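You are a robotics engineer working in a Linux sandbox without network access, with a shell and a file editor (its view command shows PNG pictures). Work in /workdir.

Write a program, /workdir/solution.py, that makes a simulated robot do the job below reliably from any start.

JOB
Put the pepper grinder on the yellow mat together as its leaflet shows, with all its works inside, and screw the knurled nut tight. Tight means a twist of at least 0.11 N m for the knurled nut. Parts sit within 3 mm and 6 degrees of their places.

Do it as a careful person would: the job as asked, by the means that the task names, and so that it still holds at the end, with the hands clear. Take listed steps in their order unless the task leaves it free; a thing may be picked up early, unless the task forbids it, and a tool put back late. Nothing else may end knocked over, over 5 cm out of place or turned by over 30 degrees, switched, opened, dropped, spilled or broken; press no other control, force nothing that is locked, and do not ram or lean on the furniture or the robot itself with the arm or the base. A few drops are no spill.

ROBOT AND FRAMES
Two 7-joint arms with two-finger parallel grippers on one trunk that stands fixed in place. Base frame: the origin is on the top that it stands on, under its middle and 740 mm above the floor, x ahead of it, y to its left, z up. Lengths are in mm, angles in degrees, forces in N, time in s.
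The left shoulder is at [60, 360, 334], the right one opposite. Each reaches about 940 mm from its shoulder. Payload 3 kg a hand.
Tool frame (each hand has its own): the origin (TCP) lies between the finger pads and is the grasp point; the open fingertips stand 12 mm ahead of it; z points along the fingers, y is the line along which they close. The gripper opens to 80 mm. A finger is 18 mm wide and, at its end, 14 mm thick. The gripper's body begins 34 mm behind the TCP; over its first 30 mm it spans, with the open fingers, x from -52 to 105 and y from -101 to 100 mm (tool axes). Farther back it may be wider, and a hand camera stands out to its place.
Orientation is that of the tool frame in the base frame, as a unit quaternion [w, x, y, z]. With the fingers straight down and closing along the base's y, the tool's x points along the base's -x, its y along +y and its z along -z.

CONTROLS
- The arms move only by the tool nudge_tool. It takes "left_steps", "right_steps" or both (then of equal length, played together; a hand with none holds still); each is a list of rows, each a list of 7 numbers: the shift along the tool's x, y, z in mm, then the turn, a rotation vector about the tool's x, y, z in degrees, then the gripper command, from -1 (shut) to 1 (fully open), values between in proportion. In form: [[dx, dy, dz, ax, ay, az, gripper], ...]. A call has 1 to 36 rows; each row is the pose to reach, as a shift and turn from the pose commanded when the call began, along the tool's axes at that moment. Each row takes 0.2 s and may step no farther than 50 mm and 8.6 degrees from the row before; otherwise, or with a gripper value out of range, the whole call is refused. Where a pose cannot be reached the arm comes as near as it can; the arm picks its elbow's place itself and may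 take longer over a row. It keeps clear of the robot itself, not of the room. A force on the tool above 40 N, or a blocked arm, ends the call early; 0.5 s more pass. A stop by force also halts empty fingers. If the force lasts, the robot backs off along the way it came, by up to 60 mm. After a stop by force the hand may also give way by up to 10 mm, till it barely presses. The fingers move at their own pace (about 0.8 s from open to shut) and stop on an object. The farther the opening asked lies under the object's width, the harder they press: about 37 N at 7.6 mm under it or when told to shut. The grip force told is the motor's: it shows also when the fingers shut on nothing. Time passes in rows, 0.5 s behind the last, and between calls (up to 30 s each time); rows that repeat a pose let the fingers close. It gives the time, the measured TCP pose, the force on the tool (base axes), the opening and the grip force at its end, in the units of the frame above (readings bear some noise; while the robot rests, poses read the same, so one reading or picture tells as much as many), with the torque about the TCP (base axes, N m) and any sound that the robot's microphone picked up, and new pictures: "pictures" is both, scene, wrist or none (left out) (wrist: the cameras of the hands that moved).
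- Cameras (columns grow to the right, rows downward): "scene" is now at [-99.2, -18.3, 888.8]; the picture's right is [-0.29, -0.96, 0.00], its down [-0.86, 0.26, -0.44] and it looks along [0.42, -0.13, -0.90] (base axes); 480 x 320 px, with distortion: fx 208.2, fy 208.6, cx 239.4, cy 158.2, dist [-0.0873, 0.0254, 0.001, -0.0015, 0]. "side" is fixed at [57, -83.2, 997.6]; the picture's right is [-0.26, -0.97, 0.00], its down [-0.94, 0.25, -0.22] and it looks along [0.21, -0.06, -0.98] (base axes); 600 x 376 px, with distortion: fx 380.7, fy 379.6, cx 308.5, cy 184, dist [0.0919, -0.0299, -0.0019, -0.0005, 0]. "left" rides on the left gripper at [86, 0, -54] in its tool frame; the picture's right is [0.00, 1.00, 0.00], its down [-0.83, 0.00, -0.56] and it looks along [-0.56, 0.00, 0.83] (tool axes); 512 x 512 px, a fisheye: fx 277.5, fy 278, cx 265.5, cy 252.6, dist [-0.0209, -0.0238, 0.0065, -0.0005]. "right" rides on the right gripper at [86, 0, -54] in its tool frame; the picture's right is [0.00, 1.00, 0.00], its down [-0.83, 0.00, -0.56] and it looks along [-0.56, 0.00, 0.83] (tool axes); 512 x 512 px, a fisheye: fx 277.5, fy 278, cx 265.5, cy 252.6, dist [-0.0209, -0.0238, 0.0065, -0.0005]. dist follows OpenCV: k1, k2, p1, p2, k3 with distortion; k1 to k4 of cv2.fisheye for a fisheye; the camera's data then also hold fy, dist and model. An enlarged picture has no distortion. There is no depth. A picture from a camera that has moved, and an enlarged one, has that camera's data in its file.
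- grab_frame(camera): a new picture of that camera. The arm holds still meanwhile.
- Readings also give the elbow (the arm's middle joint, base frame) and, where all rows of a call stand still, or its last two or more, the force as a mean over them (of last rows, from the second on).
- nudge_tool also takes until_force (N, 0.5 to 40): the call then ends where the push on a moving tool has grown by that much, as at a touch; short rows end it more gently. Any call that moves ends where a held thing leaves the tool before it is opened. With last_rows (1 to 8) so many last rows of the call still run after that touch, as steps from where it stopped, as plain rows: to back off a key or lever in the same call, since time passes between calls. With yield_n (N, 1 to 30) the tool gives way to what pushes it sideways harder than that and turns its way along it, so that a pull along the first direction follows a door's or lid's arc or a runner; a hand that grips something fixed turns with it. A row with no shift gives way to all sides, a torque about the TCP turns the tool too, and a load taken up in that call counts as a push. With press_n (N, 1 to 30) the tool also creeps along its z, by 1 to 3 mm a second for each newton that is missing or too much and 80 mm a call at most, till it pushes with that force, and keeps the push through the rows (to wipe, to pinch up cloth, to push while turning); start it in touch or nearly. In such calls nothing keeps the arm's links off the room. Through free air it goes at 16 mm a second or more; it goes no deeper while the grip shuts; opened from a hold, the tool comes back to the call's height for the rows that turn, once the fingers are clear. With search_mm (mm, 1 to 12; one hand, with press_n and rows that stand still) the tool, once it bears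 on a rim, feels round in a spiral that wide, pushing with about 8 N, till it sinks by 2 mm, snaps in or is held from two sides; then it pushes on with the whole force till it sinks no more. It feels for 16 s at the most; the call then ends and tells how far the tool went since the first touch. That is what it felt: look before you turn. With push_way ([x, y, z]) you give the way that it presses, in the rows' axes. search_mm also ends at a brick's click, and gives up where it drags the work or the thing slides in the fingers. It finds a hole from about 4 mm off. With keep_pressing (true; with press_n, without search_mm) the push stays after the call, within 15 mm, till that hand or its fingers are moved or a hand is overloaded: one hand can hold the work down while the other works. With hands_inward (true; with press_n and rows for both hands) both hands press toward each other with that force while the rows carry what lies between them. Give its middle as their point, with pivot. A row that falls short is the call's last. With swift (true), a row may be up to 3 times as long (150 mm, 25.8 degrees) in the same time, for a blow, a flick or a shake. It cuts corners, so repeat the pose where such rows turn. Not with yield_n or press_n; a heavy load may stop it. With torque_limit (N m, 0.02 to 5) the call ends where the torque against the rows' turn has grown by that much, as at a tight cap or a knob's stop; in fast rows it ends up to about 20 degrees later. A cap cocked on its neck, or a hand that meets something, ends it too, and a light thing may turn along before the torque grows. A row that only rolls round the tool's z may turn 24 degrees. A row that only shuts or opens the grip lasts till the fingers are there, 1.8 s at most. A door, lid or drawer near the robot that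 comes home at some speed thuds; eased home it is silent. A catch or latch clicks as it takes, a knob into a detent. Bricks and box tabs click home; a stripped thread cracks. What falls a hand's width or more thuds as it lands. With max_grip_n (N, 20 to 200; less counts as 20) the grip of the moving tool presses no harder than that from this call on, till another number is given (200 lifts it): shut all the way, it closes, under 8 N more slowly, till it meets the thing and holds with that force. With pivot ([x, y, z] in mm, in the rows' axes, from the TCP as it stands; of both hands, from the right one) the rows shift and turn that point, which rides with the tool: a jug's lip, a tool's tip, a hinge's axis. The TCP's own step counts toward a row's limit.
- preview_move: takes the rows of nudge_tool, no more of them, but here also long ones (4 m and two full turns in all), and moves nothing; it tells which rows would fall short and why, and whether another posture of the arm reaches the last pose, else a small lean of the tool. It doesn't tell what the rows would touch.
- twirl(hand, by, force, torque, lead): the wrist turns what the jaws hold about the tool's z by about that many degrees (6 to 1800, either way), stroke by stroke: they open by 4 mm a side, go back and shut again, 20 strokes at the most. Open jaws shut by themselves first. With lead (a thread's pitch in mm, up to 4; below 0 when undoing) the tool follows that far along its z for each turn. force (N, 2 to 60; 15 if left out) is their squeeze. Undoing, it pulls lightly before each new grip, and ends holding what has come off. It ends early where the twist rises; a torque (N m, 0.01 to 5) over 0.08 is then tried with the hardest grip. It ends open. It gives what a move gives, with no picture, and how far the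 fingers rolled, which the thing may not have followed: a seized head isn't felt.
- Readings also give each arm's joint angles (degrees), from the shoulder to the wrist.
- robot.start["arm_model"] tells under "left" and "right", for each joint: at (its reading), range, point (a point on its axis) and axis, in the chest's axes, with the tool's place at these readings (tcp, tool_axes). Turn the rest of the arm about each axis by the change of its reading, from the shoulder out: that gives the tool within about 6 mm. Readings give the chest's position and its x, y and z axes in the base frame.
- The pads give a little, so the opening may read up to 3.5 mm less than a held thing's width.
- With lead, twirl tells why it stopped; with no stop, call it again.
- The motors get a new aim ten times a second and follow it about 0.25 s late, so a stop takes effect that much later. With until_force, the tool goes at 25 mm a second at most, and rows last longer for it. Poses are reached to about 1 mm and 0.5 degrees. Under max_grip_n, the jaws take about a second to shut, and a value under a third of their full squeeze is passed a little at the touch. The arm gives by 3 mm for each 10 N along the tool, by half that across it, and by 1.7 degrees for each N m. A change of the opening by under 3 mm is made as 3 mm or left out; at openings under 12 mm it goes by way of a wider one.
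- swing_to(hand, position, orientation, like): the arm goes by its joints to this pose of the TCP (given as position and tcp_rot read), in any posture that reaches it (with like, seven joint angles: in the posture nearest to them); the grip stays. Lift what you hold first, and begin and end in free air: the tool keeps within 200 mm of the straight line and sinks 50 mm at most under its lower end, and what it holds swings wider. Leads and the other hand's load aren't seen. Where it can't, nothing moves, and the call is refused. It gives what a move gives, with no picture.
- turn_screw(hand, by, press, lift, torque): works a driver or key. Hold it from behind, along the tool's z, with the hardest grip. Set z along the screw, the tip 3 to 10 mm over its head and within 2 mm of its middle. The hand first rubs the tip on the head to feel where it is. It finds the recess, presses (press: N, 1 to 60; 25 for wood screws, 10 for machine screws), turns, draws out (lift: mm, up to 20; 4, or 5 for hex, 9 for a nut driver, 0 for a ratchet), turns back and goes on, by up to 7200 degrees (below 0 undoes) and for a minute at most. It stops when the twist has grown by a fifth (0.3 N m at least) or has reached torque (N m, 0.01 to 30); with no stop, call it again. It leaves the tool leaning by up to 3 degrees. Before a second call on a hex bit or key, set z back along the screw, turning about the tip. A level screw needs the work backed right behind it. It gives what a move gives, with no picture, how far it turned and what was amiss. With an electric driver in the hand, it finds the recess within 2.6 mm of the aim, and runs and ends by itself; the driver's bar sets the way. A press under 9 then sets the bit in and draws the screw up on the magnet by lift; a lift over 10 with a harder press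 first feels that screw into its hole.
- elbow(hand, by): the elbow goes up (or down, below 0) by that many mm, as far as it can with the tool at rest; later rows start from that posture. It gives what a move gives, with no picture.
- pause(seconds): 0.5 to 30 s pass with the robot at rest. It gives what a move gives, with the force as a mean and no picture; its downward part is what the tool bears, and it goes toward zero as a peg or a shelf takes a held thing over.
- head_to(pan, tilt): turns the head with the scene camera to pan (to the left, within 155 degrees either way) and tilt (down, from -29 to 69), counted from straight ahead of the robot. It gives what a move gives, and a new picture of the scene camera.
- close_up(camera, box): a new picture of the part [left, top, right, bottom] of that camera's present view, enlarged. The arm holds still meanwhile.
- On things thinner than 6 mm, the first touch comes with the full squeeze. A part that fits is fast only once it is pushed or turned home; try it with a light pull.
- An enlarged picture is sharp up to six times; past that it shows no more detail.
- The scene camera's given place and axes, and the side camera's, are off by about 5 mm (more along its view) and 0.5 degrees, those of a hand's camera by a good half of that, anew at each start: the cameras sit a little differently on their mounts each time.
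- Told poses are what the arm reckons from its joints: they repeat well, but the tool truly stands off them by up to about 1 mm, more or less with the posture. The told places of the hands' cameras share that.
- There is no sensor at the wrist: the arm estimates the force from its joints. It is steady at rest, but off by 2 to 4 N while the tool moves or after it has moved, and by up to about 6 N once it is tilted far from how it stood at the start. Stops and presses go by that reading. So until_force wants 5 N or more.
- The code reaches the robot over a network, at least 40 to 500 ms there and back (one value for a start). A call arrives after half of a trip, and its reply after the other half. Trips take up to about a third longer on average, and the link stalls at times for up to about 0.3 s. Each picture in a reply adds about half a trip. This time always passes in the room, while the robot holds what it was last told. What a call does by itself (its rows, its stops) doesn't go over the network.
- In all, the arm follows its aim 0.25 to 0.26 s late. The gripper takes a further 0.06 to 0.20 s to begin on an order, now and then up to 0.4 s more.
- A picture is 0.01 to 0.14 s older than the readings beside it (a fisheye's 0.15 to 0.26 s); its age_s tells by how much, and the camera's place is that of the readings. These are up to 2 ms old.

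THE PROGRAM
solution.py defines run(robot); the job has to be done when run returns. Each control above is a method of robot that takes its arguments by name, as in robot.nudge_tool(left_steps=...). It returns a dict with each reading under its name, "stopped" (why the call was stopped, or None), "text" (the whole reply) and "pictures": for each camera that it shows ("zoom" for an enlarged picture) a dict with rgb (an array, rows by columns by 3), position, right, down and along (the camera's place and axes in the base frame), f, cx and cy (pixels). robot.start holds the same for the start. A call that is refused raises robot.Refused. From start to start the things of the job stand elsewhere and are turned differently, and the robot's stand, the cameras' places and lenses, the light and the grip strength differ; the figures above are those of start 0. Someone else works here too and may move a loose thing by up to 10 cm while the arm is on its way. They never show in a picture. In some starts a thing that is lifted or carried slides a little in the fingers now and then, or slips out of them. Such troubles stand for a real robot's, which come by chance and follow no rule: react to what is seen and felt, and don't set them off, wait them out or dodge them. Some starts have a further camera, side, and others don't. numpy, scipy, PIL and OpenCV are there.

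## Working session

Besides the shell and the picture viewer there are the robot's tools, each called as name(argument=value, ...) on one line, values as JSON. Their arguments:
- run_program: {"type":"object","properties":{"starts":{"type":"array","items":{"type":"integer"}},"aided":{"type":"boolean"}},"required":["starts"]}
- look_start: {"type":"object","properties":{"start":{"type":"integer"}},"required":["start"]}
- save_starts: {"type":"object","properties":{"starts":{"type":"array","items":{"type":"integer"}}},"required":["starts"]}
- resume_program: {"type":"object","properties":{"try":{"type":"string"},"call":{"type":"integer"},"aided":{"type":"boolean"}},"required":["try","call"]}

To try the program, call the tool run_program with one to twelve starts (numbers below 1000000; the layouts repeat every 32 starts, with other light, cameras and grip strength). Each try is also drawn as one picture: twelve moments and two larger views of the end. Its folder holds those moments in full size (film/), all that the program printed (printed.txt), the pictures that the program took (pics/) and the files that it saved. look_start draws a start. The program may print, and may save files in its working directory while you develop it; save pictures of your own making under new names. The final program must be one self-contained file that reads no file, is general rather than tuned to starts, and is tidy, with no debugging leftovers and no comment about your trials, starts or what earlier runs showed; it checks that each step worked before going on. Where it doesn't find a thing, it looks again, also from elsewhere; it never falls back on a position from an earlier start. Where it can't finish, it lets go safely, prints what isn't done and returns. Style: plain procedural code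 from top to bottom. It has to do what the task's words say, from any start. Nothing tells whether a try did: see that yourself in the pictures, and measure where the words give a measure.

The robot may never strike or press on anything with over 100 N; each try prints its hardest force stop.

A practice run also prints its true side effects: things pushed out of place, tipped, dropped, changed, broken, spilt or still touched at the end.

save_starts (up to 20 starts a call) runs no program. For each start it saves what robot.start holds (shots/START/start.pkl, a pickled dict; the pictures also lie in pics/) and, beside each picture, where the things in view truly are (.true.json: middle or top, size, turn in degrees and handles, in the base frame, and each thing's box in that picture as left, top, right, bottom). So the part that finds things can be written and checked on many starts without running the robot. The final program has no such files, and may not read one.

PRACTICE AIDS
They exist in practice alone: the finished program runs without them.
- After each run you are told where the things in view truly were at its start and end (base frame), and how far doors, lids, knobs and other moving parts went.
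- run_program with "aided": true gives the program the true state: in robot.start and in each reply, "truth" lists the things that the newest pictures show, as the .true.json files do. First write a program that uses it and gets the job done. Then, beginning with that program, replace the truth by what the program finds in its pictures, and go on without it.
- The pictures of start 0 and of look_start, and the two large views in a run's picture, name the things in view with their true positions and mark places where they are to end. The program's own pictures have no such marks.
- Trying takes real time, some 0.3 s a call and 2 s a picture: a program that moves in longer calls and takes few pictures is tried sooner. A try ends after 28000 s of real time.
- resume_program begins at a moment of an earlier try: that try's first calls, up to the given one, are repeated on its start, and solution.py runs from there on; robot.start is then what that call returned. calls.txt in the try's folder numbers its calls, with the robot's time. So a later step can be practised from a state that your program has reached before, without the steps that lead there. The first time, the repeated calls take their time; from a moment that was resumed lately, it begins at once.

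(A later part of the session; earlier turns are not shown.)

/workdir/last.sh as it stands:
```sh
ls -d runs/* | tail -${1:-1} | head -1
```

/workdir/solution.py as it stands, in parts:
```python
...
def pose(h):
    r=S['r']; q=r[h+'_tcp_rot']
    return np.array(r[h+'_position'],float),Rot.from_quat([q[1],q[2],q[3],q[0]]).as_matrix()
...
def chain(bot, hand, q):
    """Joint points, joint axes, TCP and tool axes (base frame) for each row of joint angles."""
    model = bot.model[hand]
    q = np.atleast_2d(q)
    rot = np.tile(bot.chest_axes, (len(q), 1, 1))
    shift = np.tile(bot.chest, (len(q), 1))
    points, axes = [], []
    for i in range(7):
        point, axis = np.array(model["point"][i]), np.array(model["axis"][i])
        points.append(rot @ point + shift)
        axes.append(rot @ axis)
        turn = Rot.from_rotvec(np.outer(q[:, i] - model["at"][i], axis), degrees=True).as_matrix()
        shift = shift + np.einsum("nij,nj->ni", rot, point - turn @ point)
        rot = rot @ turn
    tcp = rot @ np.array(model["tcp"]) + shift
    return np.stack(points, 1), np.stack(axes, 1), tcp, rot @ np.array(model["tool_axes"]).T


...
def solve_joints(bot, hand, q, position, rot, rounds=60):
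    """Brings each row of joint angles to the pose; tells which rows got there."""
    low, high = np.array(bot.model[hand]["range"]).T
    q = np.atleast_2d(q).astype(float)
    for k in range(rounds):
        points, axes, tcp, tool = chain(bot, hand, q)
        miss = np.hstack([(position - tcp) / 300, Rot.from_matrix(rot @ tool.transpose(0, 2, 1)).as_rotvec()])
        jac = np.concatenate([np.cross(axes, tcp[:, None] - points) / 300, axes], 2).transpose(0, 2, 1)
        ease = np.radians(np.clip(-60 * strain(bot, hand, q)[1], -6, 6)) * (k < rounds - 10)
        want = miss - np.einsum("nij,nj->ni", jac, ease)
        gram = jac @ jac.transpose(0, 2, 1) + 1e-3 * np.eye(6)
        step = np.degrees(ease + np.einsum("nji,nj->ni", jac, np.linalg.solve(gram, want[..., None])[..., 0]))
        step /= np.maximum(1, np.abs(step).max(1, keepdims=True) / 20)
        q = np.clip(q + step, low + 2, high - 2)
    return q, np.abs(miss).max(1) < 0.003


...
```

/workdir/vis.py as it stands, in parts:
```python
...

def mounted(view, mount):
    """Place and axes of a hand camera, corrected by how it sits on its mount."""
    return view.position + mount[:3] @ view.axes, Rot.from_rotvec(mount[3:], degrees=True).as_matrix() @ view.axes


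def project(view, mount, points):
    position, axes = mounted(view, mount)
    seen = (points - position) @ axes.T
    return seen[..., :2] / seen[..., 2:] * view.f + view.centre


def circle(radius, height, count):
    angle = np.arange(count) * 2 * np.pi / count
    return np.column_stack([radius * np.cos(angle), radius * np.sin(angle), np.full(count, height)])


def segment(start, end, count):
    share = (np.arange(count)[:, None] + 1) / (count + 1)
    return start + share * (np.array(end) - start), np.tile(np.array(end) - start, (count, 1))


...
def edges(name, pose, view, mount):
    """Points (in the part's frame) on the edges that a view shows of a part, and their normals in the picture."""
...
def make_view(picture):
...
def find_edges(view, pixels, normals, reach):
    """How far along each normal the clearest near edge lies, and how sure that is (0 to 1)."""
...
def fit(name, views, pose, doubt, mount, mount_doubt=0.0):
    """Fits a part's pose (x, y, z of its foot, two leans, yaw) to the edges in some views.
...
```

```bash
cd /workdir; mkdir -p src; cat > src/00_head.py <<'E'
"""Puts the pepper grinder together: spindle, cone, ring, spring, body, guide bush, head, knurled nut.

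Lengths are in mm and angles in degrees. A part's pose is [x, y, z of its foot, lean about x, lean about y, yaw].
"""
from types import SimpleNamespace

import cv2
import numpy as np
from scipy.spatial.transform import Rotation as Rot

UP = np.array([0.0, 0.0, 1.0])

# Outlines and rims are (radius, height) pairs; "square" is half the side of a square hole and its height.
SHAPES = {
    "spindle": dict(profile=[(3.0, 126.0), (3.0, 133.0), (2.0, 134.0)], rims=[(2.0, 134.0)]),
    "cone": dict(profile=[(12.9, 0), (12.9, 7.5), (8.3, 17)], rims=[(8.3, 17)], square=(3.49, 17)),
    "ring": dict(profile=[(17.8, 0), (19, 1.2), (19, 17.3), (17.8, 18.5)], rims=[(13.6, 18.5), (17.8, 18.5)]),
    "spring": dict(profile=[(6.7, 0.5), (6.7, 19.2)], rims=[(5.2, 19.6)]),
    "body": dict(profile=[(26, 0), (27, 2), (27, 14), (25, 78), (25, 84.5), (24, 86)], rims=[(13.85, 86)]),
    "bush": dict(profile=[(12.6, 0), (13.6, 1), (13.6, 10.4), (12.6, 11.4)], rims=[(4.82, 11.4)]),
    "head": dict(profile=[(22, 0), (24, 3), (25.9, 12), (26, 19), (24.5, 25), (22.6, 30), (17, 34.3), (12, 36.2)],
                 rims=[], square=(3.49, 36.2)),
    "nut": dict(profile=[(10.3, 0), (10.3, 12), (7.7, 15.8), (3, 17.2)], rims=[]),
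}
FOOT_RADIUS, FOOT_HEIGHT, SHAFT_HALF, SHOULDER, TIP = 26.85, 5.0, 3.21, 124.5, 134.0
CORNERS = np.array([[1, 1], [-1, 1], [-1, -1], [1, -1]])

# Width at the grip, height of the fingertips over the part's foot, and height of its foot in the grinder.
WIDTH = dict(spindle=7, cone=26, ring=38, spring=13.5, body=50, bush=27, head=52, nut=20.5)
FINGERTIPS = dict(spindle=96, cone=2, ring=3, spring=3, body=73, bush=2.5, head=7, nut=3)
SEAT = dict(cone=5, ring=5, spring=22, body=5, bush=85.5, head=91, nut=127)

# The hand without its fingers, as boxes in the tool frame: palm, side box, camera, its bracket, wrist, knob, cable.
HAND_BOXES = [[(-19, -102, -55), (19, 102, -34)], [(-24, -102, -100), (24, 102, -50)], [(-52, -16, -82), (-24, 16, -36)],
              [(68, -16, -74), (105, 16, -36)], [(24, -8, -95), (70, 8, -62)], [(-42, -42, -215), (42, 42, -95)],
              [(0, -88, -140), (75, 0, -95)], [(-8, 40, -115), (8, 105, -90)]]
CAMERA_PLACE = np.array([86.3, 0, -54.7])
CAMERA_AXES = np.array([[0, 1, 0], [-0.8267, 0, -0.5627], [-0.5627, 0, 0.8267]])


class GiveUp(Exception):
    """A step can't be finished."""


E
cat > src/10_kin.py <<'E'
# ---------------------------------------------------------------- kinematics

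def spin(yaw):
    return Rot.from_euler("z", yaw, degrees=True).as_matrix()


def tool_axes(yaw, lean=0):
    """Fingers down with the camera behind them, seen along yaw; a lean tips the fingers ahead and the camera down."""
    return spin(yaw) @ Rot.from_euler("y", -lean, degrees=True).as_matrix() @ np.diag([-1.0, 1.0, -1.0])


def turn_of(angles):
    """Rotation of a part from its two leans and its yaw."""
    return Rot.from_rotvec([angles[0], angles[1], 0], degrees=True).as_matrix() @ spin(angles[2])


def chain(arm, q):
    """Joint points, joint axes, TCP and tool axes (base frame) for each row of joint angles."""
    rot, shift = np.tile(arm.chest_axes, (len(q), 1, 1)), np.tile(arm.chest, (len(q), 1))
    points, axes = [], []
    for i in range(7):
        point, axis = arm.model["point"][i], arm.model["axis"][i]
        points.append(rot @ point + shift)
        axes.append(rot @ axis)
        turn = Rot.from_rotvec(np.outer(q[:, i] - arm.model["at"][i], axis), degrees=True).as_matrix()
        shift = shift + np.einsum("nij,nj->ni", rot, point - turn @ point)
        rot = rot @ turn
    return np.stack(points, 1), np.stack(axes, 1), rot @ arm.model["tcp"] + shift, rot @ arm.model["tool_axes"].T


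def strain(arm, q):
    """How awkward postures are (twisted links, joints near their ends), and the gradient of that."""
    low, high = arm.model["range"].T
    twist = np.array([0, 0, 1 / 60, 0, 1 / 90, 0, 0]) ** 2
    room = np.array([20, 20, 20, 14, 20, 18, 25])
    under, over = np.maximum(0, low + room - q) / 10, np.maximum(0, q - high + room) / 10
    return (twist * q ** 2 + under ** 2 + over ** 2).sum(1), 2 * twist * q + (over - under) / 5


def solve_joints(arm, q, position, rot, rounds, ease=60):
    """Brings each row of joint angles to its pose, easing its strain on the way; tells which rows got there."""
    low, high = arm.model["range"].T
    for k in range(rounds):
        points, axes, tcp, tool = chain(arm, q)
        miss = np.hstack([(position - tcp) / 300, Rot.from_matrix(rot @ tool.transpose(0, 2, 1)).as_rotvec()])
        jac = np.concatenate([np.cross(axes, tcp[:, None] - points) / 300, axes], 2).transpose(0, 2, 1)
        drift = np.radians(np.clip(-ease * strain(arm, q)[1], -6, 6)) * (k < rounds - 8)
        want = miss - np.einsum("nij,nj->ni", jac, drift)
        gram = jac @ jac.transpose(0, 2, 1) + 1e-3 * np.eye(6)
        step = np.degrees(drift + np.einsum("nji,nj->ni", jac, np.linalg.solve(gram, want[..., None])[..., 0]))
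        q = np.clip(q + step / np.maximum(1, np.abs(step).max(1, keepdims=True) / 20), low + 2, high - 2)
    return q, np.abs(miss).max(1) < 0.004


def follow(arm, paths, rots):
    """Postures along straight tool paths (n, points, 3), each at a fixed orientation.

    Returns, for every way found, the path's index, its postures and their worst strain.
    """
    away = paths[:, -1] - arm.shoulder
    facing = np.degrees(np.arctan2(away[:, 1], away[:, 0])) * arm.model["axis"][0][2]
    seeds = [(swing, wrist, roll) for swing, wrist in ((0, 0), (25, 130), (-25, -130)) for roll in (-130, 40)]
    index = np.repeat(np.arange(len(paths)), len(seeds))
    q = np.array([[ahead - swing, 20, swing, 135, wrist, 20, roll] for ahead in facing for swing, wrist, roll in seeds], float)
    q, reached = solve_joints(arm, q, paths[index, -1], rots[index], 45)
    index, track = index[reached], q[reached][:, None]
    for k in range(paths.shape[1] - 2, -1, -1):
        if len(index) == 0:
            break
        q, reached = solve_joints(arm, track[:, 0], paths[index, k], rots[index], 12, 20)
        reached &= np.abs(q - track[:, 0]).max(1) < 35
        index, track = index[reached], np.concatenate([q[:, None], track], 1)[reached]
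    return index, track, strain(arm, track.reshape(-1, 7))[0].reshape(track.shape[:2]).max(1)


# ---------------------------------------------------------------- keeping clear of the room

def size_of(name):
    """Largest radius and height of a part."""
    profile = np.array(SHAPES[name]["profile"])
    return (FOOT_RADIUS if name == "spindle" else profile[:, 0].max()), profile[-1, 1]


def circle(radius, height, count):
    angle = np.arange(count) * 2 * np.pi / count
    return np.column_stack([radius * np.cos(angle), radius * np.sin(angle), np.full(count, height)])


def column(radius, low, high):
    """Points on an upright cylinder."""
    heights = np.linspace(low, high, int((high - low) / 12) + 2)
    return np.vstack([circle(radius, height, max(6, int(radius * 0.7))) for height in heights])


def surface(name, pose):
    """Points on a part."""
    if name == "spindle":
        points = np.vstack([column(FOOT_RADIUS, 0, FOOT_HEIGHT), column(4.5, 0, SHOULDER), column(3, SHOULDER, TIP)])
    else:
        points = column(size_of(name)[0], 0, size_of(name)[1])
    return points @ turn_of(pose[3:]).T + pose[:3]


def obstacles(job, without=None):
    """Points on all the parts, save the one named and the one in the hand."""
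    return np.vstack([surface(name, pose) for name, pose in job.places.items() if name != without] + [[[0, 0, -999]]])


def hand_boxes(opening):
    fingers = [[(-9, opening / 2, -7), (9, opening / 2 + 15, 12)], [(-12, opening / 2 + 4, -36), (12, opening / 2 + 29, -7)]]
    mirrored = [[(a[0], -b[1], a[2]), (b[0], -a[1], b[2])] for a, b in fingers]
    return np.array(fingers + mirrored + HAND_BOXES, float)


def gap_to_points(position, rot, boxes, points):
    """Least distance of boxes in the tool frame from some points."""
    local = (points - position) @ rot
    beyond = np.maximum(boxes[:, 0, None] - local, local - boxes[:, 1, None])
    return (np.linalg.norm(np.maximum(beyond, 0), axis=2) + np.minimum(beyond.max(2), 0)).min()


def gap_to_leaflet(job, points):
    """Distance of points from the leaflet, a sheet that leans back from its foot behind the mat."""
    ahead = (job.leaflet_x + 0.5 * points[..., 2] - points[..., 0]) * 0.89
    return np.maximum(ahead, points[..., 2] - 270)


def clearance(job, arm, postures, boxes, points):
    """Least gap that a hand (or its load) and the forearm keep from the parts, the leaflet and the table."""
    joints, _, tcps, rots = chain(arm, postures)
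    picks = np.array([[a, b, c] for a in (0, 1) for b in (0, 1) for c in (0, 1)])
    corners = boxes[:, picks, np.arange(3)] @ rots[:, None].transpose(0, 1, 3, 2) + tcps[:, None, None]
    wrist = np.stack([joints[:, 6], joints[:, 5], (2 * joints[:, 5] + joints[:, 3]) / 3], 1).reshape(-1, 3)
    return min(min(gap_to_points(tcp, rot, boxes, points) for tcp, rot in zip(tcps, rots)),
               gap_to_leaflet(job, corners).min(), corners[:, 4:4 + len(HAND_BOXES), :, 2].min(),
               gap_to_leaflet(job, wrist).min() - 65, wrist[:, 2].min() - 75,
               np.linalg.norm(wrist[:, None] - points, axis=2).min() - 65)


E
cat > src/20_move.py <<'E'
# ---------------------------------------------------------------- moving the arms

def take_readings(job, reply):
    for arm in job.arms.values():
        if arm.name + "_position" in reply:
            arm.position = np.array(reply[arm.name + "_position"], float)
            arm.measured_rot = Rot.from_quat(np.roll(reply[arm.name + "_tcp_rot"], -1)).as_matrix()
            arm.joints = np.array(reply[arm.name + "_joint angles"], float)
            arm.force = np.array(reply[arm.name + "_ft_force"], float)
            arm.torque = np.array(reply[arm.name + "_wrist_torque"], float)
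            arm.opening = reply[arm.name + "_opening"]
    return reply


def make_job(robot):
    """The state that the steps share. An arm's aim and rot are its commanded pose."""
    start = robot.start
    job = SimpleNamespace(robot=robot, arms={}, places={}, done=[], mat=None, leaflet_x=np.inf)
    for name in ("right", "left"):
        model = {key: np.array(value, float) for key, value in start["arm_model"][name].items()}
        chest, chest_axes = np.array(start["chest position"], float), np.array(start["chest axes"], float).T
        job.arms[name] = SimpleNamespace(name=name, model=model, chest=chest, chest_axes=chest_axes, jaws=80.0, load=None,
                                         shoulder=chest + chest_axes @ model["point"][0], lens=start["pictures"][name],
                                         mount=np.zeros(6), calibrated=False)
    take_readings(job, start)
    for arm in job.arms.values():
        arm.aim, arm.rot = arm.position, arm.measured_rot
    return job


def row_to(arm, position, rot):
    turn = Rot.from_matrix(arm.rot.T @ rot).as_rotvec(degrees=True)
    return [*map(float, (position - arm.aim) @ arm.rot), *map(float, turn), float(arm.jaws / 40 - 1)]


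def slide(job, arm, position, rot=None, step=30, **options):
    """Moves the tool along a straight line. Tells whether it got there."""
    rot = arm.rot if rot is None else rot
    position, begin = np.array(position, float), arm.aim
    last = np.array(row_to(arm, position, rot))
    count = int(max(1, np.ceil(np.linalg.norm(last[:3]) / step), np.ceil(np.linalg.norm(last[3:6]) / 7)))
    count = min(count, 36)
    rows = [[*map(float, last[:6] * (k + 1) / count), float(last[6])] for k in range(count)]
    reply = take_readings(job, job.robot.nudge_tool(**{arm.name + "_steps": rows}, **options))
    strayed = np.linalg.norm(arm.position - position) > 5 or Rot.from_matrix(rot.T @ arm.measured_rot).magnitude() > 0.04
    if not reply["stopped"] and not strayed:
        arm.aim, arm.rot = position, rot
        return True
    line = position - begin
    arm.aim = begin + line * np.dot(arm.position - begin, line) / max(np.dot(line, line), 1e-6)
    if np.linalg.norm(arm.aim - arm.position) > 3 or Rot.from_matrix(arm.rot.T @ arm.measured_rot).magnitude() > 0.015:
        arm.aim, arm.rot = arm.position, arm.measured_rot
    return False


def set_jaws(job, arm, opening, **options):
    arm.jaws = float(np.clip(opening, 0, 80))
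    take_readings(job, job.robot.nudge_tool(**{arm.name + "_steps": [row_to(arm, arm.aim, arm.rot)] * 2}, **options))


def in_reach(job, arm, path):
    """Asks the robot whether the tool can follow a path from where it stands."""
    rows = [row_to(arm, position, arm.rot) for position in path]
    return "fall short" not in job.robot.preview_move(**{arm.name + "_steps": rows})["text"]


def swing(job, arm, position, rot, posture):
    """Goes by the joints to a pose in free air. Tells whether it got there."""
    orientation = np.roll(Rot.from_matrix(rot).as_quat(), 1)
    try:
        reply = job.robot.swing_to(hand=arm.name, position=[*map(float, position)], orientation=[*map(float, orientation)],
                                   like=[*map(float, posture)])
    except job.robot.Refused:
        return False
    take_readings(job, reply)
    arrived = np.linalg.norm(arm.position - position) < 5 and Rot.from_matrix(rot.T @ arm.measured_rot).magnitude() < 0.04
    arm.aim, arm.rot = (np.array(position, float), rot) if arrived else (arm.position, arm.measured_rot)
    return arrived


E
python3 - <<'E'
s=open('vis.py').read()
s=s[s.index('def mounted'):]
a=s.index('def circle'); b=s.index('def segment'); s=s[:a]+s[b:]
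s='# ---------------------------------------------------------------- fitting a part to pictures\n\n'+s+'''

def camera_of(arm):
    """Where a hand's camera is told to be."""
    return SimpleNamespace(position=arm.position + arm.rot @ CAMERA_PLACE, axes=CAMERA_AXES @ arm.rot.T)


def fisheye_pixels(lens, position, axes, points):
    seen = (points - position) @ axes.T
    off = np.maximum(np.hypot(seen[..., 0], seen[..., 1]), 1e-9)
    angle = np.arctan2(off, seen[..., 2])
    bent = angle * (1 + sum(k * angle ** (2 * i + 2) for i, k in enumerate(lens["dist"])))
    return seen[..., :2] * (bent / off)[..., None] * [lens["f"], lens["fy"]] + [lens["cx"], lens["cy"]]


def close_look(job, arm, points):
    """An enlarged picture that shows these points."""
    pixels = fisheye_pixels(arm.lens, *mounted(camera_of(arm), arm.mount), points)
    half = np.clip(np.ptp(pixels, axis=0).max() / 2 + 12, 43, 200)
    middle = np.clip((pixels.min(0) + pixels.max(0)) / 2, half, 511 - half)
    box = [int(round(edge)) for edge in (*(middle - half), *(middle + half))]
    return make_view(job.robot.close_up(camera=arm.name, box=box)["pictures"]["zoom"])


'''
open('src/30_fit.py','w').write(s)
E
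cat > src/90_test.py <<'E'
import pickle
np.set_printoptions(precision=2,suppress=True,linewidth=170)
N={'grinder spindle':'spindle','grinding cone':'cone','grinding ring':'ring','grinder spring':'spring','grinder body':'body','guide bush':'bush','grinder head':'head','knurled nut':'nut'}
LOG=[]
def lfit(tag,name,views,pose,doubt,mount,md=0.0):
    r=fit(name,views,np.array(pose,float),np.array(doubt,float),mount,md)
    print(tag,name,r.pose,'d',r.pose-pose,'found',r.found,'sd',r.doubt)
    LOG.append(dict(tag=tag,name=name,pics=[dict(rgb=v.rgb.astype('u1'),f=v.f,cx=v.centre[0],cy=v.centre[1],position=v.position,right=v.axes[0],down=v.axes[1],along=v.axes[2]) for v in views],guess=np.array(pose,float),doubt=np.array(doubt,float),md=md,mount0=mount,pose=r.pose,mount=r.mount,shifts=r.shifts))
    return r
def best(job,arm,paths,rots,boxes,pts,extra=0):
    paths,rots=np.array(paths),np.array(rots)
    idx,track,st=follow(arm,paths,rots)
    gaps=np.array([clearance(job,arm,t,boxes,pts) for t in track])
    cost=st+np.maximum(0,25-gaps)/6+(gaps<3)*100+(np.zeros(len(paths))+extra)[idx]
    k=cost.argmin(); print('plan strain %.1f gap %.0f'%(st[k],gaps[k]),track[k][-1])
    return idx[k],track[k]
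def line(a,b,n): return [a+(b-a)*k/(n-1) for k in range(n)]
def sounds(job,tag):
    r=job.robot.pause(seconds=0.5); take_readings(job,r); print(tag,[l for l in r['text'].split('\n') if 'sound' in l or 'heard' in l])
def run(robot):
  try: run2(robot)
  finally: pickle.dump(LOG,open('log.pkl','wb'))
def run2(robot):
    for m in ('nudge_tool','twirl'):
        def wrap(f):
            def g(**kw):
                r=f(**kw)
                ex=[l for l in r['text'].split('\n') if not l.startswith(('left_','right_','chest','head pan','time_s','right joints','left joints'))]
                if ex: print('   >>',ex)
                return r
            return g
        setattr(robot,m,wrap(getattr(robot,m)))
    job=make_job(robot); arm=job.arms['right']; left=job.arms['left']; job.leaflet_x=535
    for t in robot.start['truth']:
        if t['name'] in N: job.places[N[t['name']]]=np.array([*t['centre'][:2],0.3,0,0,t['yaw']])
    def goto(arm,p,R):
        i,t=best(job,arm,[[np.array(p,float)]],[R],hand_boxes(80),obstacles(job)); return swing(job,arm,np.array(p,float),R,t[0])
    goto(left,[350,330,400],tool_axes(0))
    sp=job.places['spindle']; V=[]
    for yaw in (-60,40,140):
        R=tool_axes(yaw); goto(arm,sp[:3]+[0,0,185]-R[:,0]*62,R)
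        V.append(close_look(job,arm,np.vstack([circle(32,0,8),circle(12,134,8)])+sp[:3]))
    r=lfit('cal','spindle',V,sp,[1,1,.01,.01,.01,3],arm.mount,np.array([3,3,3,.4,.4,.4]))
    r=lfit('cal','spindle',V,r.pose,[1,1,.01,.01,.01,3],r.mount,np.array([1,1,1,.3,.3,.3])); print('mount',r.mount)
    arm.mount=r.mount; job.places['spindle']=r.pose
    slide(job,arm,arm.aim+60*UP)
    for name in ('cone','ring','spring','body','bush','head','nut'):
        lean=LEAN.get(name,0); P=job.places[name]; w=min(80,WIDTH[name]+22)
        hz=FINGERTIPS[name]+12/np.cos(np.radians(lean))
        rots=[tool_axes(y,lean) for y in range(0,360,15)]
        G=np.array([P[0],P[1],hz]); top=np.array([P[0],P[1],max(200,hz+160)])
        i,t=best(job,arm,[line(top,G,5)]*len(rots),rots,hand_boxes(w),obstacles(job,name)); R=rots[i]
        print(name,'swing',swing(job,arm,top,R,t[0])); arm.jaws=w
        slide(job,arm,G+70*UP)
        v=close_look(job,arm,surface(name,P))
        P=lfit('pick',name,[v],P,[1.5,1.5,.4,.01,.01,3],arm.mount).pose
        G=np.array([P[0],P[1],hz])
        slide(job,arm,G+22*UP); slide(job,arm,G,step=6,until_force=8)
        set_jaws(job,arm,0,max_grip_n=30); print('opening',arm.opening)
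        g=P.copy(); g[:2]+=R[:2,1]*np.dot(arm.position-P[:3],R[:,1])
        r=lfit('grip',name,[close_look(job,arm,surface(name,P))],g,[1,1,1,1,1,3],arm.mount)
        rel=(r.pose[:3]-arm.position)@R; print('rel',rel,'expected',(g[:3]-arm.position)@R)
        slide(job,arm,top); del job.places[name]
        g=np.array([*(arm.position+R@rel),0,0,r.pose[5]])
        r=lfit('held',name,[close_look(job,arm,surface(name,g))],g,[1,1,1,1,1,3],arm.mount)
        rel=(r.pose[:3]-arm.position)@R; print('rel',rel,arm.opening)
        sp=job.places['spindle']
        turns=[sp[5]-r.pose[5]+90*k for k in range(4)] if name in('cone','head') else list(range(0,360,30))
        rots=[spin(a)@R for a in turns]; paths=[]
        for Q in rots:
            low=SEAT[name]+0.3
            while gap_to_points(sp[:3]*[1,1,0]+low*UP-Q@rel,Q,hand_boxes(w),surface('spindle',sp))<2: low+=1
            if name=='bush': low=max(low,91.8-FINGERTIPS[name])
            paths.append(line(sp[:3]+(TIP+40)*UP-Q@rel,sp[:3]*[1,1,0]+low*UP-Q@rel,4))
        i,t=best(job,arm,paths,rots,hand_boxes(w),np.array([[0,0,-999.]])); Q=rots[i]; print('low',low)
        swing(job,arm,paths[i][0],Q,t[0])
        cam=Q@CAMERA_PLACE*[1,1,0]; back=cam/np.linalg.norm(cam)
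        over=sp[:3]+(TIP+15)*UP-Q@rel
        V=[]
        for side in (-18,18):
            p=over-back*max(np.linalg.norm(cam)-20,size_of(name)[0]+18)+Q[:,1]*side
            slide(job,arm,p); V.append(close_look(job,arm,column(9,112,136)+sp[:3]))
        s2=lfit('spindle','spindle',V,sp,[1,1,1,.1,.1,2],arm.mount).pose
        job.places['spindle']=np.array([s2[0],s2[1],0.3,0,0,s2[5]])
        tip=s2[:3]+turn_of(s2[3:])[:,2]*TIP
        if name in('cone','head'): Q=spin(s2[5]-sp[5])@Q
        slide(job,arm,tip+8*UP-Q@rel,Q); slide(job,arm,tip+3*UP-Q@rel)
        print('err',arm.position-arm.aim,arm.force)
        if name=='nut':
            ok=slide(job,arm,tip-4*UP-Q@rel,step=1.5,until_force=6); print(ok,'z',(arm.position+Q@rel)[2],arm.force)
            return
        ok=slide(job,arm,tip+(low-tip[2])*UP-Q@rel,step=4,until_force=6)
        print('insert',ok,'z',(arm.position+Q@rel)[2],arm.force,arm.position-arm.aim)
        set_jaws(job,arm,w); sounds(job,'release')
        slide(job,arm,np.array([*arm.aim[:2],175])); slide(job,arm,arm.aim-back*(np.linalg.norm(cam)-70))
        g=np.array([*tip[:2],SEAT[name]+.3,0,0,s2[5]])
        lfit('seat',name,[close_look(job,arm,surface(name,g))],g,[.5,.5,3,1,1,3],arm.mount)
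        slide(job,arm,arm.aim+60*UP)
LEAN={}
E
cat > build.sh <<'E'
#!/bin/bash
cat "$@" > solution.py
E
chmod +x build.sh; ./build.sh src/00* src/10* src/20* src/30* src/90_test.py
cat > dev.py <<'E'
import glob,pickle,time,sys,os
for _f in sorted(glob.glob('/workdir/src/[0-8]*.py')): exec(compile(open(_f).read(),_f,'exec'))
np.set_printoptions(precision=2,suppress=True,linewidth=170)
def draw(name,pose,view,mount,shift=(0,0),gam=0.75,label=None,**kw):
    im=(255*(view.rgb/255)**gam).astype('u1').copy()
    pts,n=edges(name,pose,view,mount,**kw)
    if len(pts):
      px=project(view,mount,pts@turn_of(pose[3:]).T+pose[:3])+shift
      miss,sure=find_edges(view,px,n,3)
      for p,m,s in zip(px,miss,sure):
        cv2.circle(im,(int(p[0]*16),int(p[1]*16)),20,(0,255,0) if s>0.5 and abs(m)<2 else (255,0,0),-1,cv2.LINE_AA,4)
    if label: cv2.putText(im,label,(5,22),0,0.7,(255,0,255),2)
    return im
def sheet(ims,cols,size=None,out='/workdir/m.png'):
    if size: ims=[cv2.resize(i,(size,size*i.shape[0]//i.shape[1]),interpolation=cv2.INTER_AREA) for i in ims]
    ims=list(ims)+[ims[0]*0]*(-len(ims)%cols)
    cv2.imwrite(out,np.vstack([np.hstack(ims[i:i+cols]) for i in range(0,len(ims),cols)])[...,::-1])
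E
cat > showlog.py <<'E'
from dev import *
L=pickle.load(open(sys.argv[1]+'/log.pkl','rb')); tags=sys.argv[2].split(',') if len(sys.argv)>2 else None
ims=[draw(l['name'],l['pose'],make_view(p),l['mount'],l['shifts'][k],label=f"{i} {l['tag']} {l['name']}") for i,l in enumerate(L) if not tags or l['tag'] in tags or str(i) in tags for k,p in enumerate(l['pics'])]
c=min(len(ims),6 if len(ims)>12 else 4); sheet(ims,c,min(512,1700//c))
E
```

```text
(no output)
```

run_program(starts=[14], aided=true)

```text
start 14: the program crashed; ended at 44 s after 31 calls; force stops 0; side effects: none; picture: runs/010_start14/film.png
truly, at the start (base frame, mm): grinder spindle middle [467.0, -200.0, 67.0], turned -18.0 degrees; grinding cone middle [362.0, -141.0, 9.0], turned 144.0 degrees; grinding ring middle [279.0, -173.0, 9.0], turned 59.0 degrees; grinder spring middle [285.0, -269.0, 10.0], turned 138.0 degrees; grinder body middle [465.0, -74.0, 43.0], turned 87.0 degrees; guide bush middle [337.0, -89.0, 6.0], turned 99.0 degrees; grinder head middle [369.0, -308.0, 18.0], turned -91.0 degrees; knurled nut middle [365.0, -371.0, 9.0], turned -119.0 degrees; leaflet middle [640.0, -197.0, 133.0], turned -90.0 degrees; cheese slate middle [425.0, 95.0, 7.0], turned -90.0 degrees; goat cheese box middle [425.0, 180.0, 14.0], turned -80.0 degrees
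truly, at the end (base frame, mm): grinder spindle middle [467.0, -200.0, 67.0], turned -18.0 degrees; grinding cone middle [240.0, 2.0, 11.0], turned 102.0 degrees; grinding ring middle [279.0, -173.0, 9.0], turned 59.0 degrees; grinder spring middle [285.0, -269.0, 10.0], turned 138.0 degrees; grinder body middle [465.0, -74.0, 43.0], turned 87.0 degrees; guide bush middle [337.0, -89.0, 6.0], turned 99.0 degrees; grinder head middle [369.0, -308.0, 18.0], turned -91.0 degrees; knurled nut middle [365.0, -371.0, 9.0], turned -119.0 degrees; leaflet middle [640.0, -197.0, 133.0], turned -90.0 degrees; cheese slate middle [425.0, 95.0, 7.0], turned -90.0 degrees; gauze panel middle [346.0, 450.0, 48.0], turned -90.0 degrees; gauze panel middle [388.0, 450.0, 48.0], turned -90.0 degrees; gauze panel middle [304.0, 450.0, 48.0], turned -90.0 degrees; cheese safe frame middle [328.0, 295.0, 57.0], turned -90.0 degrees; gauze panel middle [262.0, 450.0, 48.0], turned -90.0 degrees; panel holder middle [325.0, 450.0, 9.0], turned -90.0 degrees
8.21 -16.06]
plan strain 0.0 gap 74 [  31.12   -8.5    -2.12  153.36   -0.55   35.14 -110.51]
cal spindle [ 466.26 -199.93    0.3    -0.      0.    -18.23] d [-0.74  0.07 -0.   -0.    0.   -0.23] found [0.93 0.89 0.92] sd [0.07 0.07 0.01 0.01 0.01 0.97]
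cal spindle [ 466.25 -199.93    0.3    -0.      0.    -18.26] d [-0.01 -0.   -0.   -0.    0.   -0.03] found [0.93 0.89 0.91] sd [0.07 0.07 0.01 0.01 0.01 0.94]
mount [-3.87  0.04 -0.43  0.4   0.05  0.01]
plan strain 0.0 gap 15 [ 36.72  20.43  -0.24 157.31   2.16   2.27  49.36]
cone swing True
pick cone [ 361.31 -141.96    0.31   -0.     -0.    143.74] d [-0.69 -0.96  0.01 -0.   -0.   -0.26] found [0.57] sd [0.24 0.13 0.32 0.01 0.01 1.68]
opening 24.8
grip cone [ 361.16 -142.28    0.11    0.28   -0.06  143.81] d [-0.17 -0.41 -0.2   0.28 -0.06  0.07] found [0.5] sd [0.42 0.18 0.25 0.45 0.52 1.68]
rel [-0.18 -0.45 14.19] expected [-0.24 -0.   13.99]
held cone [ 361.83 -141.94  186.38    0.04    0.15  143.7 ] d [ 0.27 -0.06  0.57  0.04  0.15 -0.11] found [0.53] sd [0.35 0.17 0.21 0.44 0.52 1.67]
rel [-0.46 -0.43 13.62] 24.8
plan strain 0.0 gap 31 [ 18.43   8.35   2.85 149.61  -1.1   22.06 -70.76]
low 89.3
spindle spindle [ 466.46 -200.31    0.62   -0.01    0.01  -18.  ] d [ 0.21 -0.38  0.32 -0.    0.01  0.26] found [0.91 0.89] sd [0.17 0.18 0.22 0.06 0.05 0.58]
err [0.31 0.47 0.06] [ 2.3 -0.7 -0.2]
   >> ["stopped in row 3 (right hand): the force on the tool changed by as much as was asked; the commanded pose now lies on the row's line, as far along as the tool got"]
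insert False z 132.77825845811938 [2.1 0.  0.8] [1.01 0.77 0.  ]
release []
seat cone [ 466.51 -200.27    5.45   -0.02   -0.    -18.04] d [ 0.02  0.02  0.15 -0.02 -0.   -0.04] found [0.04] sd [0.33 0.46 2.15 0.98 0.92 2.93]
Traceback (most recent call last):
  File "solution.py", line 449, in run
    try: run2(robot)
         ~~~~^^^^^^^
  File "solution.py", line 480, in run2
    i,t=best(job,arm,[line(top,G,5)]*len(rots),rots,hand_boxes(w),obstacles(job,name)); R=rots[i]
        ~~~~^^^^^^^^^^^^^^^^^^^^^^^^^^^^^^^^^^^^^^^^^^^^^^^^^^^^^^^^^^^^^^^^^^^^^^^^^^
  File "solution.py", line 443, in best
    k=cost.argmin(); print('plan strain %.1f gap %.0f'%(st[k],gaps[k]),track[k][-1])
ValueError: attempt to get argmin of an empty sequence
```

```bash
cd /workdir; cat $(./last.sh)/printed.txt | cut -c1-230
```

```text
plan strain 0.0 gap 312 [  6.4  -49.97  -0.4  151.15  -0.31  78.82   6.18]
plan strain 0.0 gap 43 [ 17.48  -2.39  -3.85 146.16  -0.28  36.23  73.87]
plan strain 0.0 gap 45 [ 21.71   4.34   2.02 137.45  -0.25  38.21 -16.06]
plan strain 0.0 gap 74 [  31.12   -8.5    -2.12  153.36   -0.55   35.14 -110.51]
cal spindle [ 466.26 -199.93    0.3    -0.      0.    -18.23] d [-0.74  0.07 -0.   -0.    0.   -0.23] found [0.93 0.89 0.92] sd [0.07 0.07 0.01 0.01 0.01 0.97]
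cal spindle [ 466.25 -199.93    0.3    -0.      0.    -18.26] d [-0.01 -0.   -0.   -0.    0.   -0.03] found [0.93 0.89 0.91] sd [0.07 0.07 0.01 0.01 0.01 0.94]
mount [-3.87  0.04 -0.43  0.4   0.05  0.01]
plan strain 0.0 gap 15 [ 36.72  20.43  -0.24 157.31   2.16   2.27  49.36]
cone swing True
pick cone [ 361.31 -141.96    0.31   -0.     -0.    143.74] d [-0.69 -0.96  0.01 -0.   -0.   -0.26] found [0.57] sd [0.24 0.13 0.32 0.01 0.01 1.68]
opening 24.8
grip cone [ 361.16 -142.28    0.11    0.28   -0.06  143.81] d [-0.17 -0.41 -0.2   0.28 -0.06  0.07] found [0.5] sd [0.42 0.18 0.25 0.45 0.52 1.68]
rel [-0.18 -0.45 14.19] expected [-0.24 -0.   13.99]
held cone [ 361.83 -141.94  186.38    0.04    0.15  143.7 ] d [ 0.27 -0.06  0.57  0.04  0.15 -0.11] found [0.53] sd [0.35 0.17 0.21 0.44 0.52 1.67]
rel [-0.46 -0.43 13.62] 24.8
plan strain 0.0 gap 31 [ 18.43   8.35   2.85 149.61  -1.1   22.06 -70.76]
low 89.3
spindle spindle [ 466.46 -200.31    0.62   -0.01    0.01  -18.  ] d [ 0.21 -0.38  0.32 -0.    0.01  0.26] found [0.91 0.89] sd [0.17 0.18 0.22 0.06 0.05 0.58]
err [0.31 0.47 0.06] [ 2.3 -0.7 -0.2]
   >> ["stopped in row 3 (right hand): the force on the tool changed by as much as was asked; the commanded pose now lies on the row's line, as far along as the tool got"]
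insert False z 132.77825845811938 [2.1 0.  0.8] [1.01 0.77 0.  ]
release []
seat cone [ 466.51 -200.27    5.45   -0.02   -0.    -18.04] d [ 0.02  0.02  0.15 -0.02 -0.   -0.04] found [0.04] sd [0.33 0.46 2.15 0.98 0.92 2.93]
Traceback (most recent call last):
  File "solution.py", line 449, in run
    try: run2(robot)
         ~~~~^^^^^^^
  File "solution.py", line 480, in run2
    i,t=best(job,arm,[line(top,G,5)]*len(rots),rots,hand_boxes(w),obstacles(job,name)); R=rots[i]
        ~~~~^^^^^^^^^^^^^^^^^^^^^^^^^^^^^^^^^^^^^^^^^^^^^^^^^^^^^^^^^^^^^^^^^^^^^^^^^^
  File "solution.py", line 443, in best
    k=cost.argmin(); print('plan strain %.1f gap %.0f'%(st[k],gaps[k]),track[k][-1])
ValueError: attempt to get argmin of an empty sequence
```

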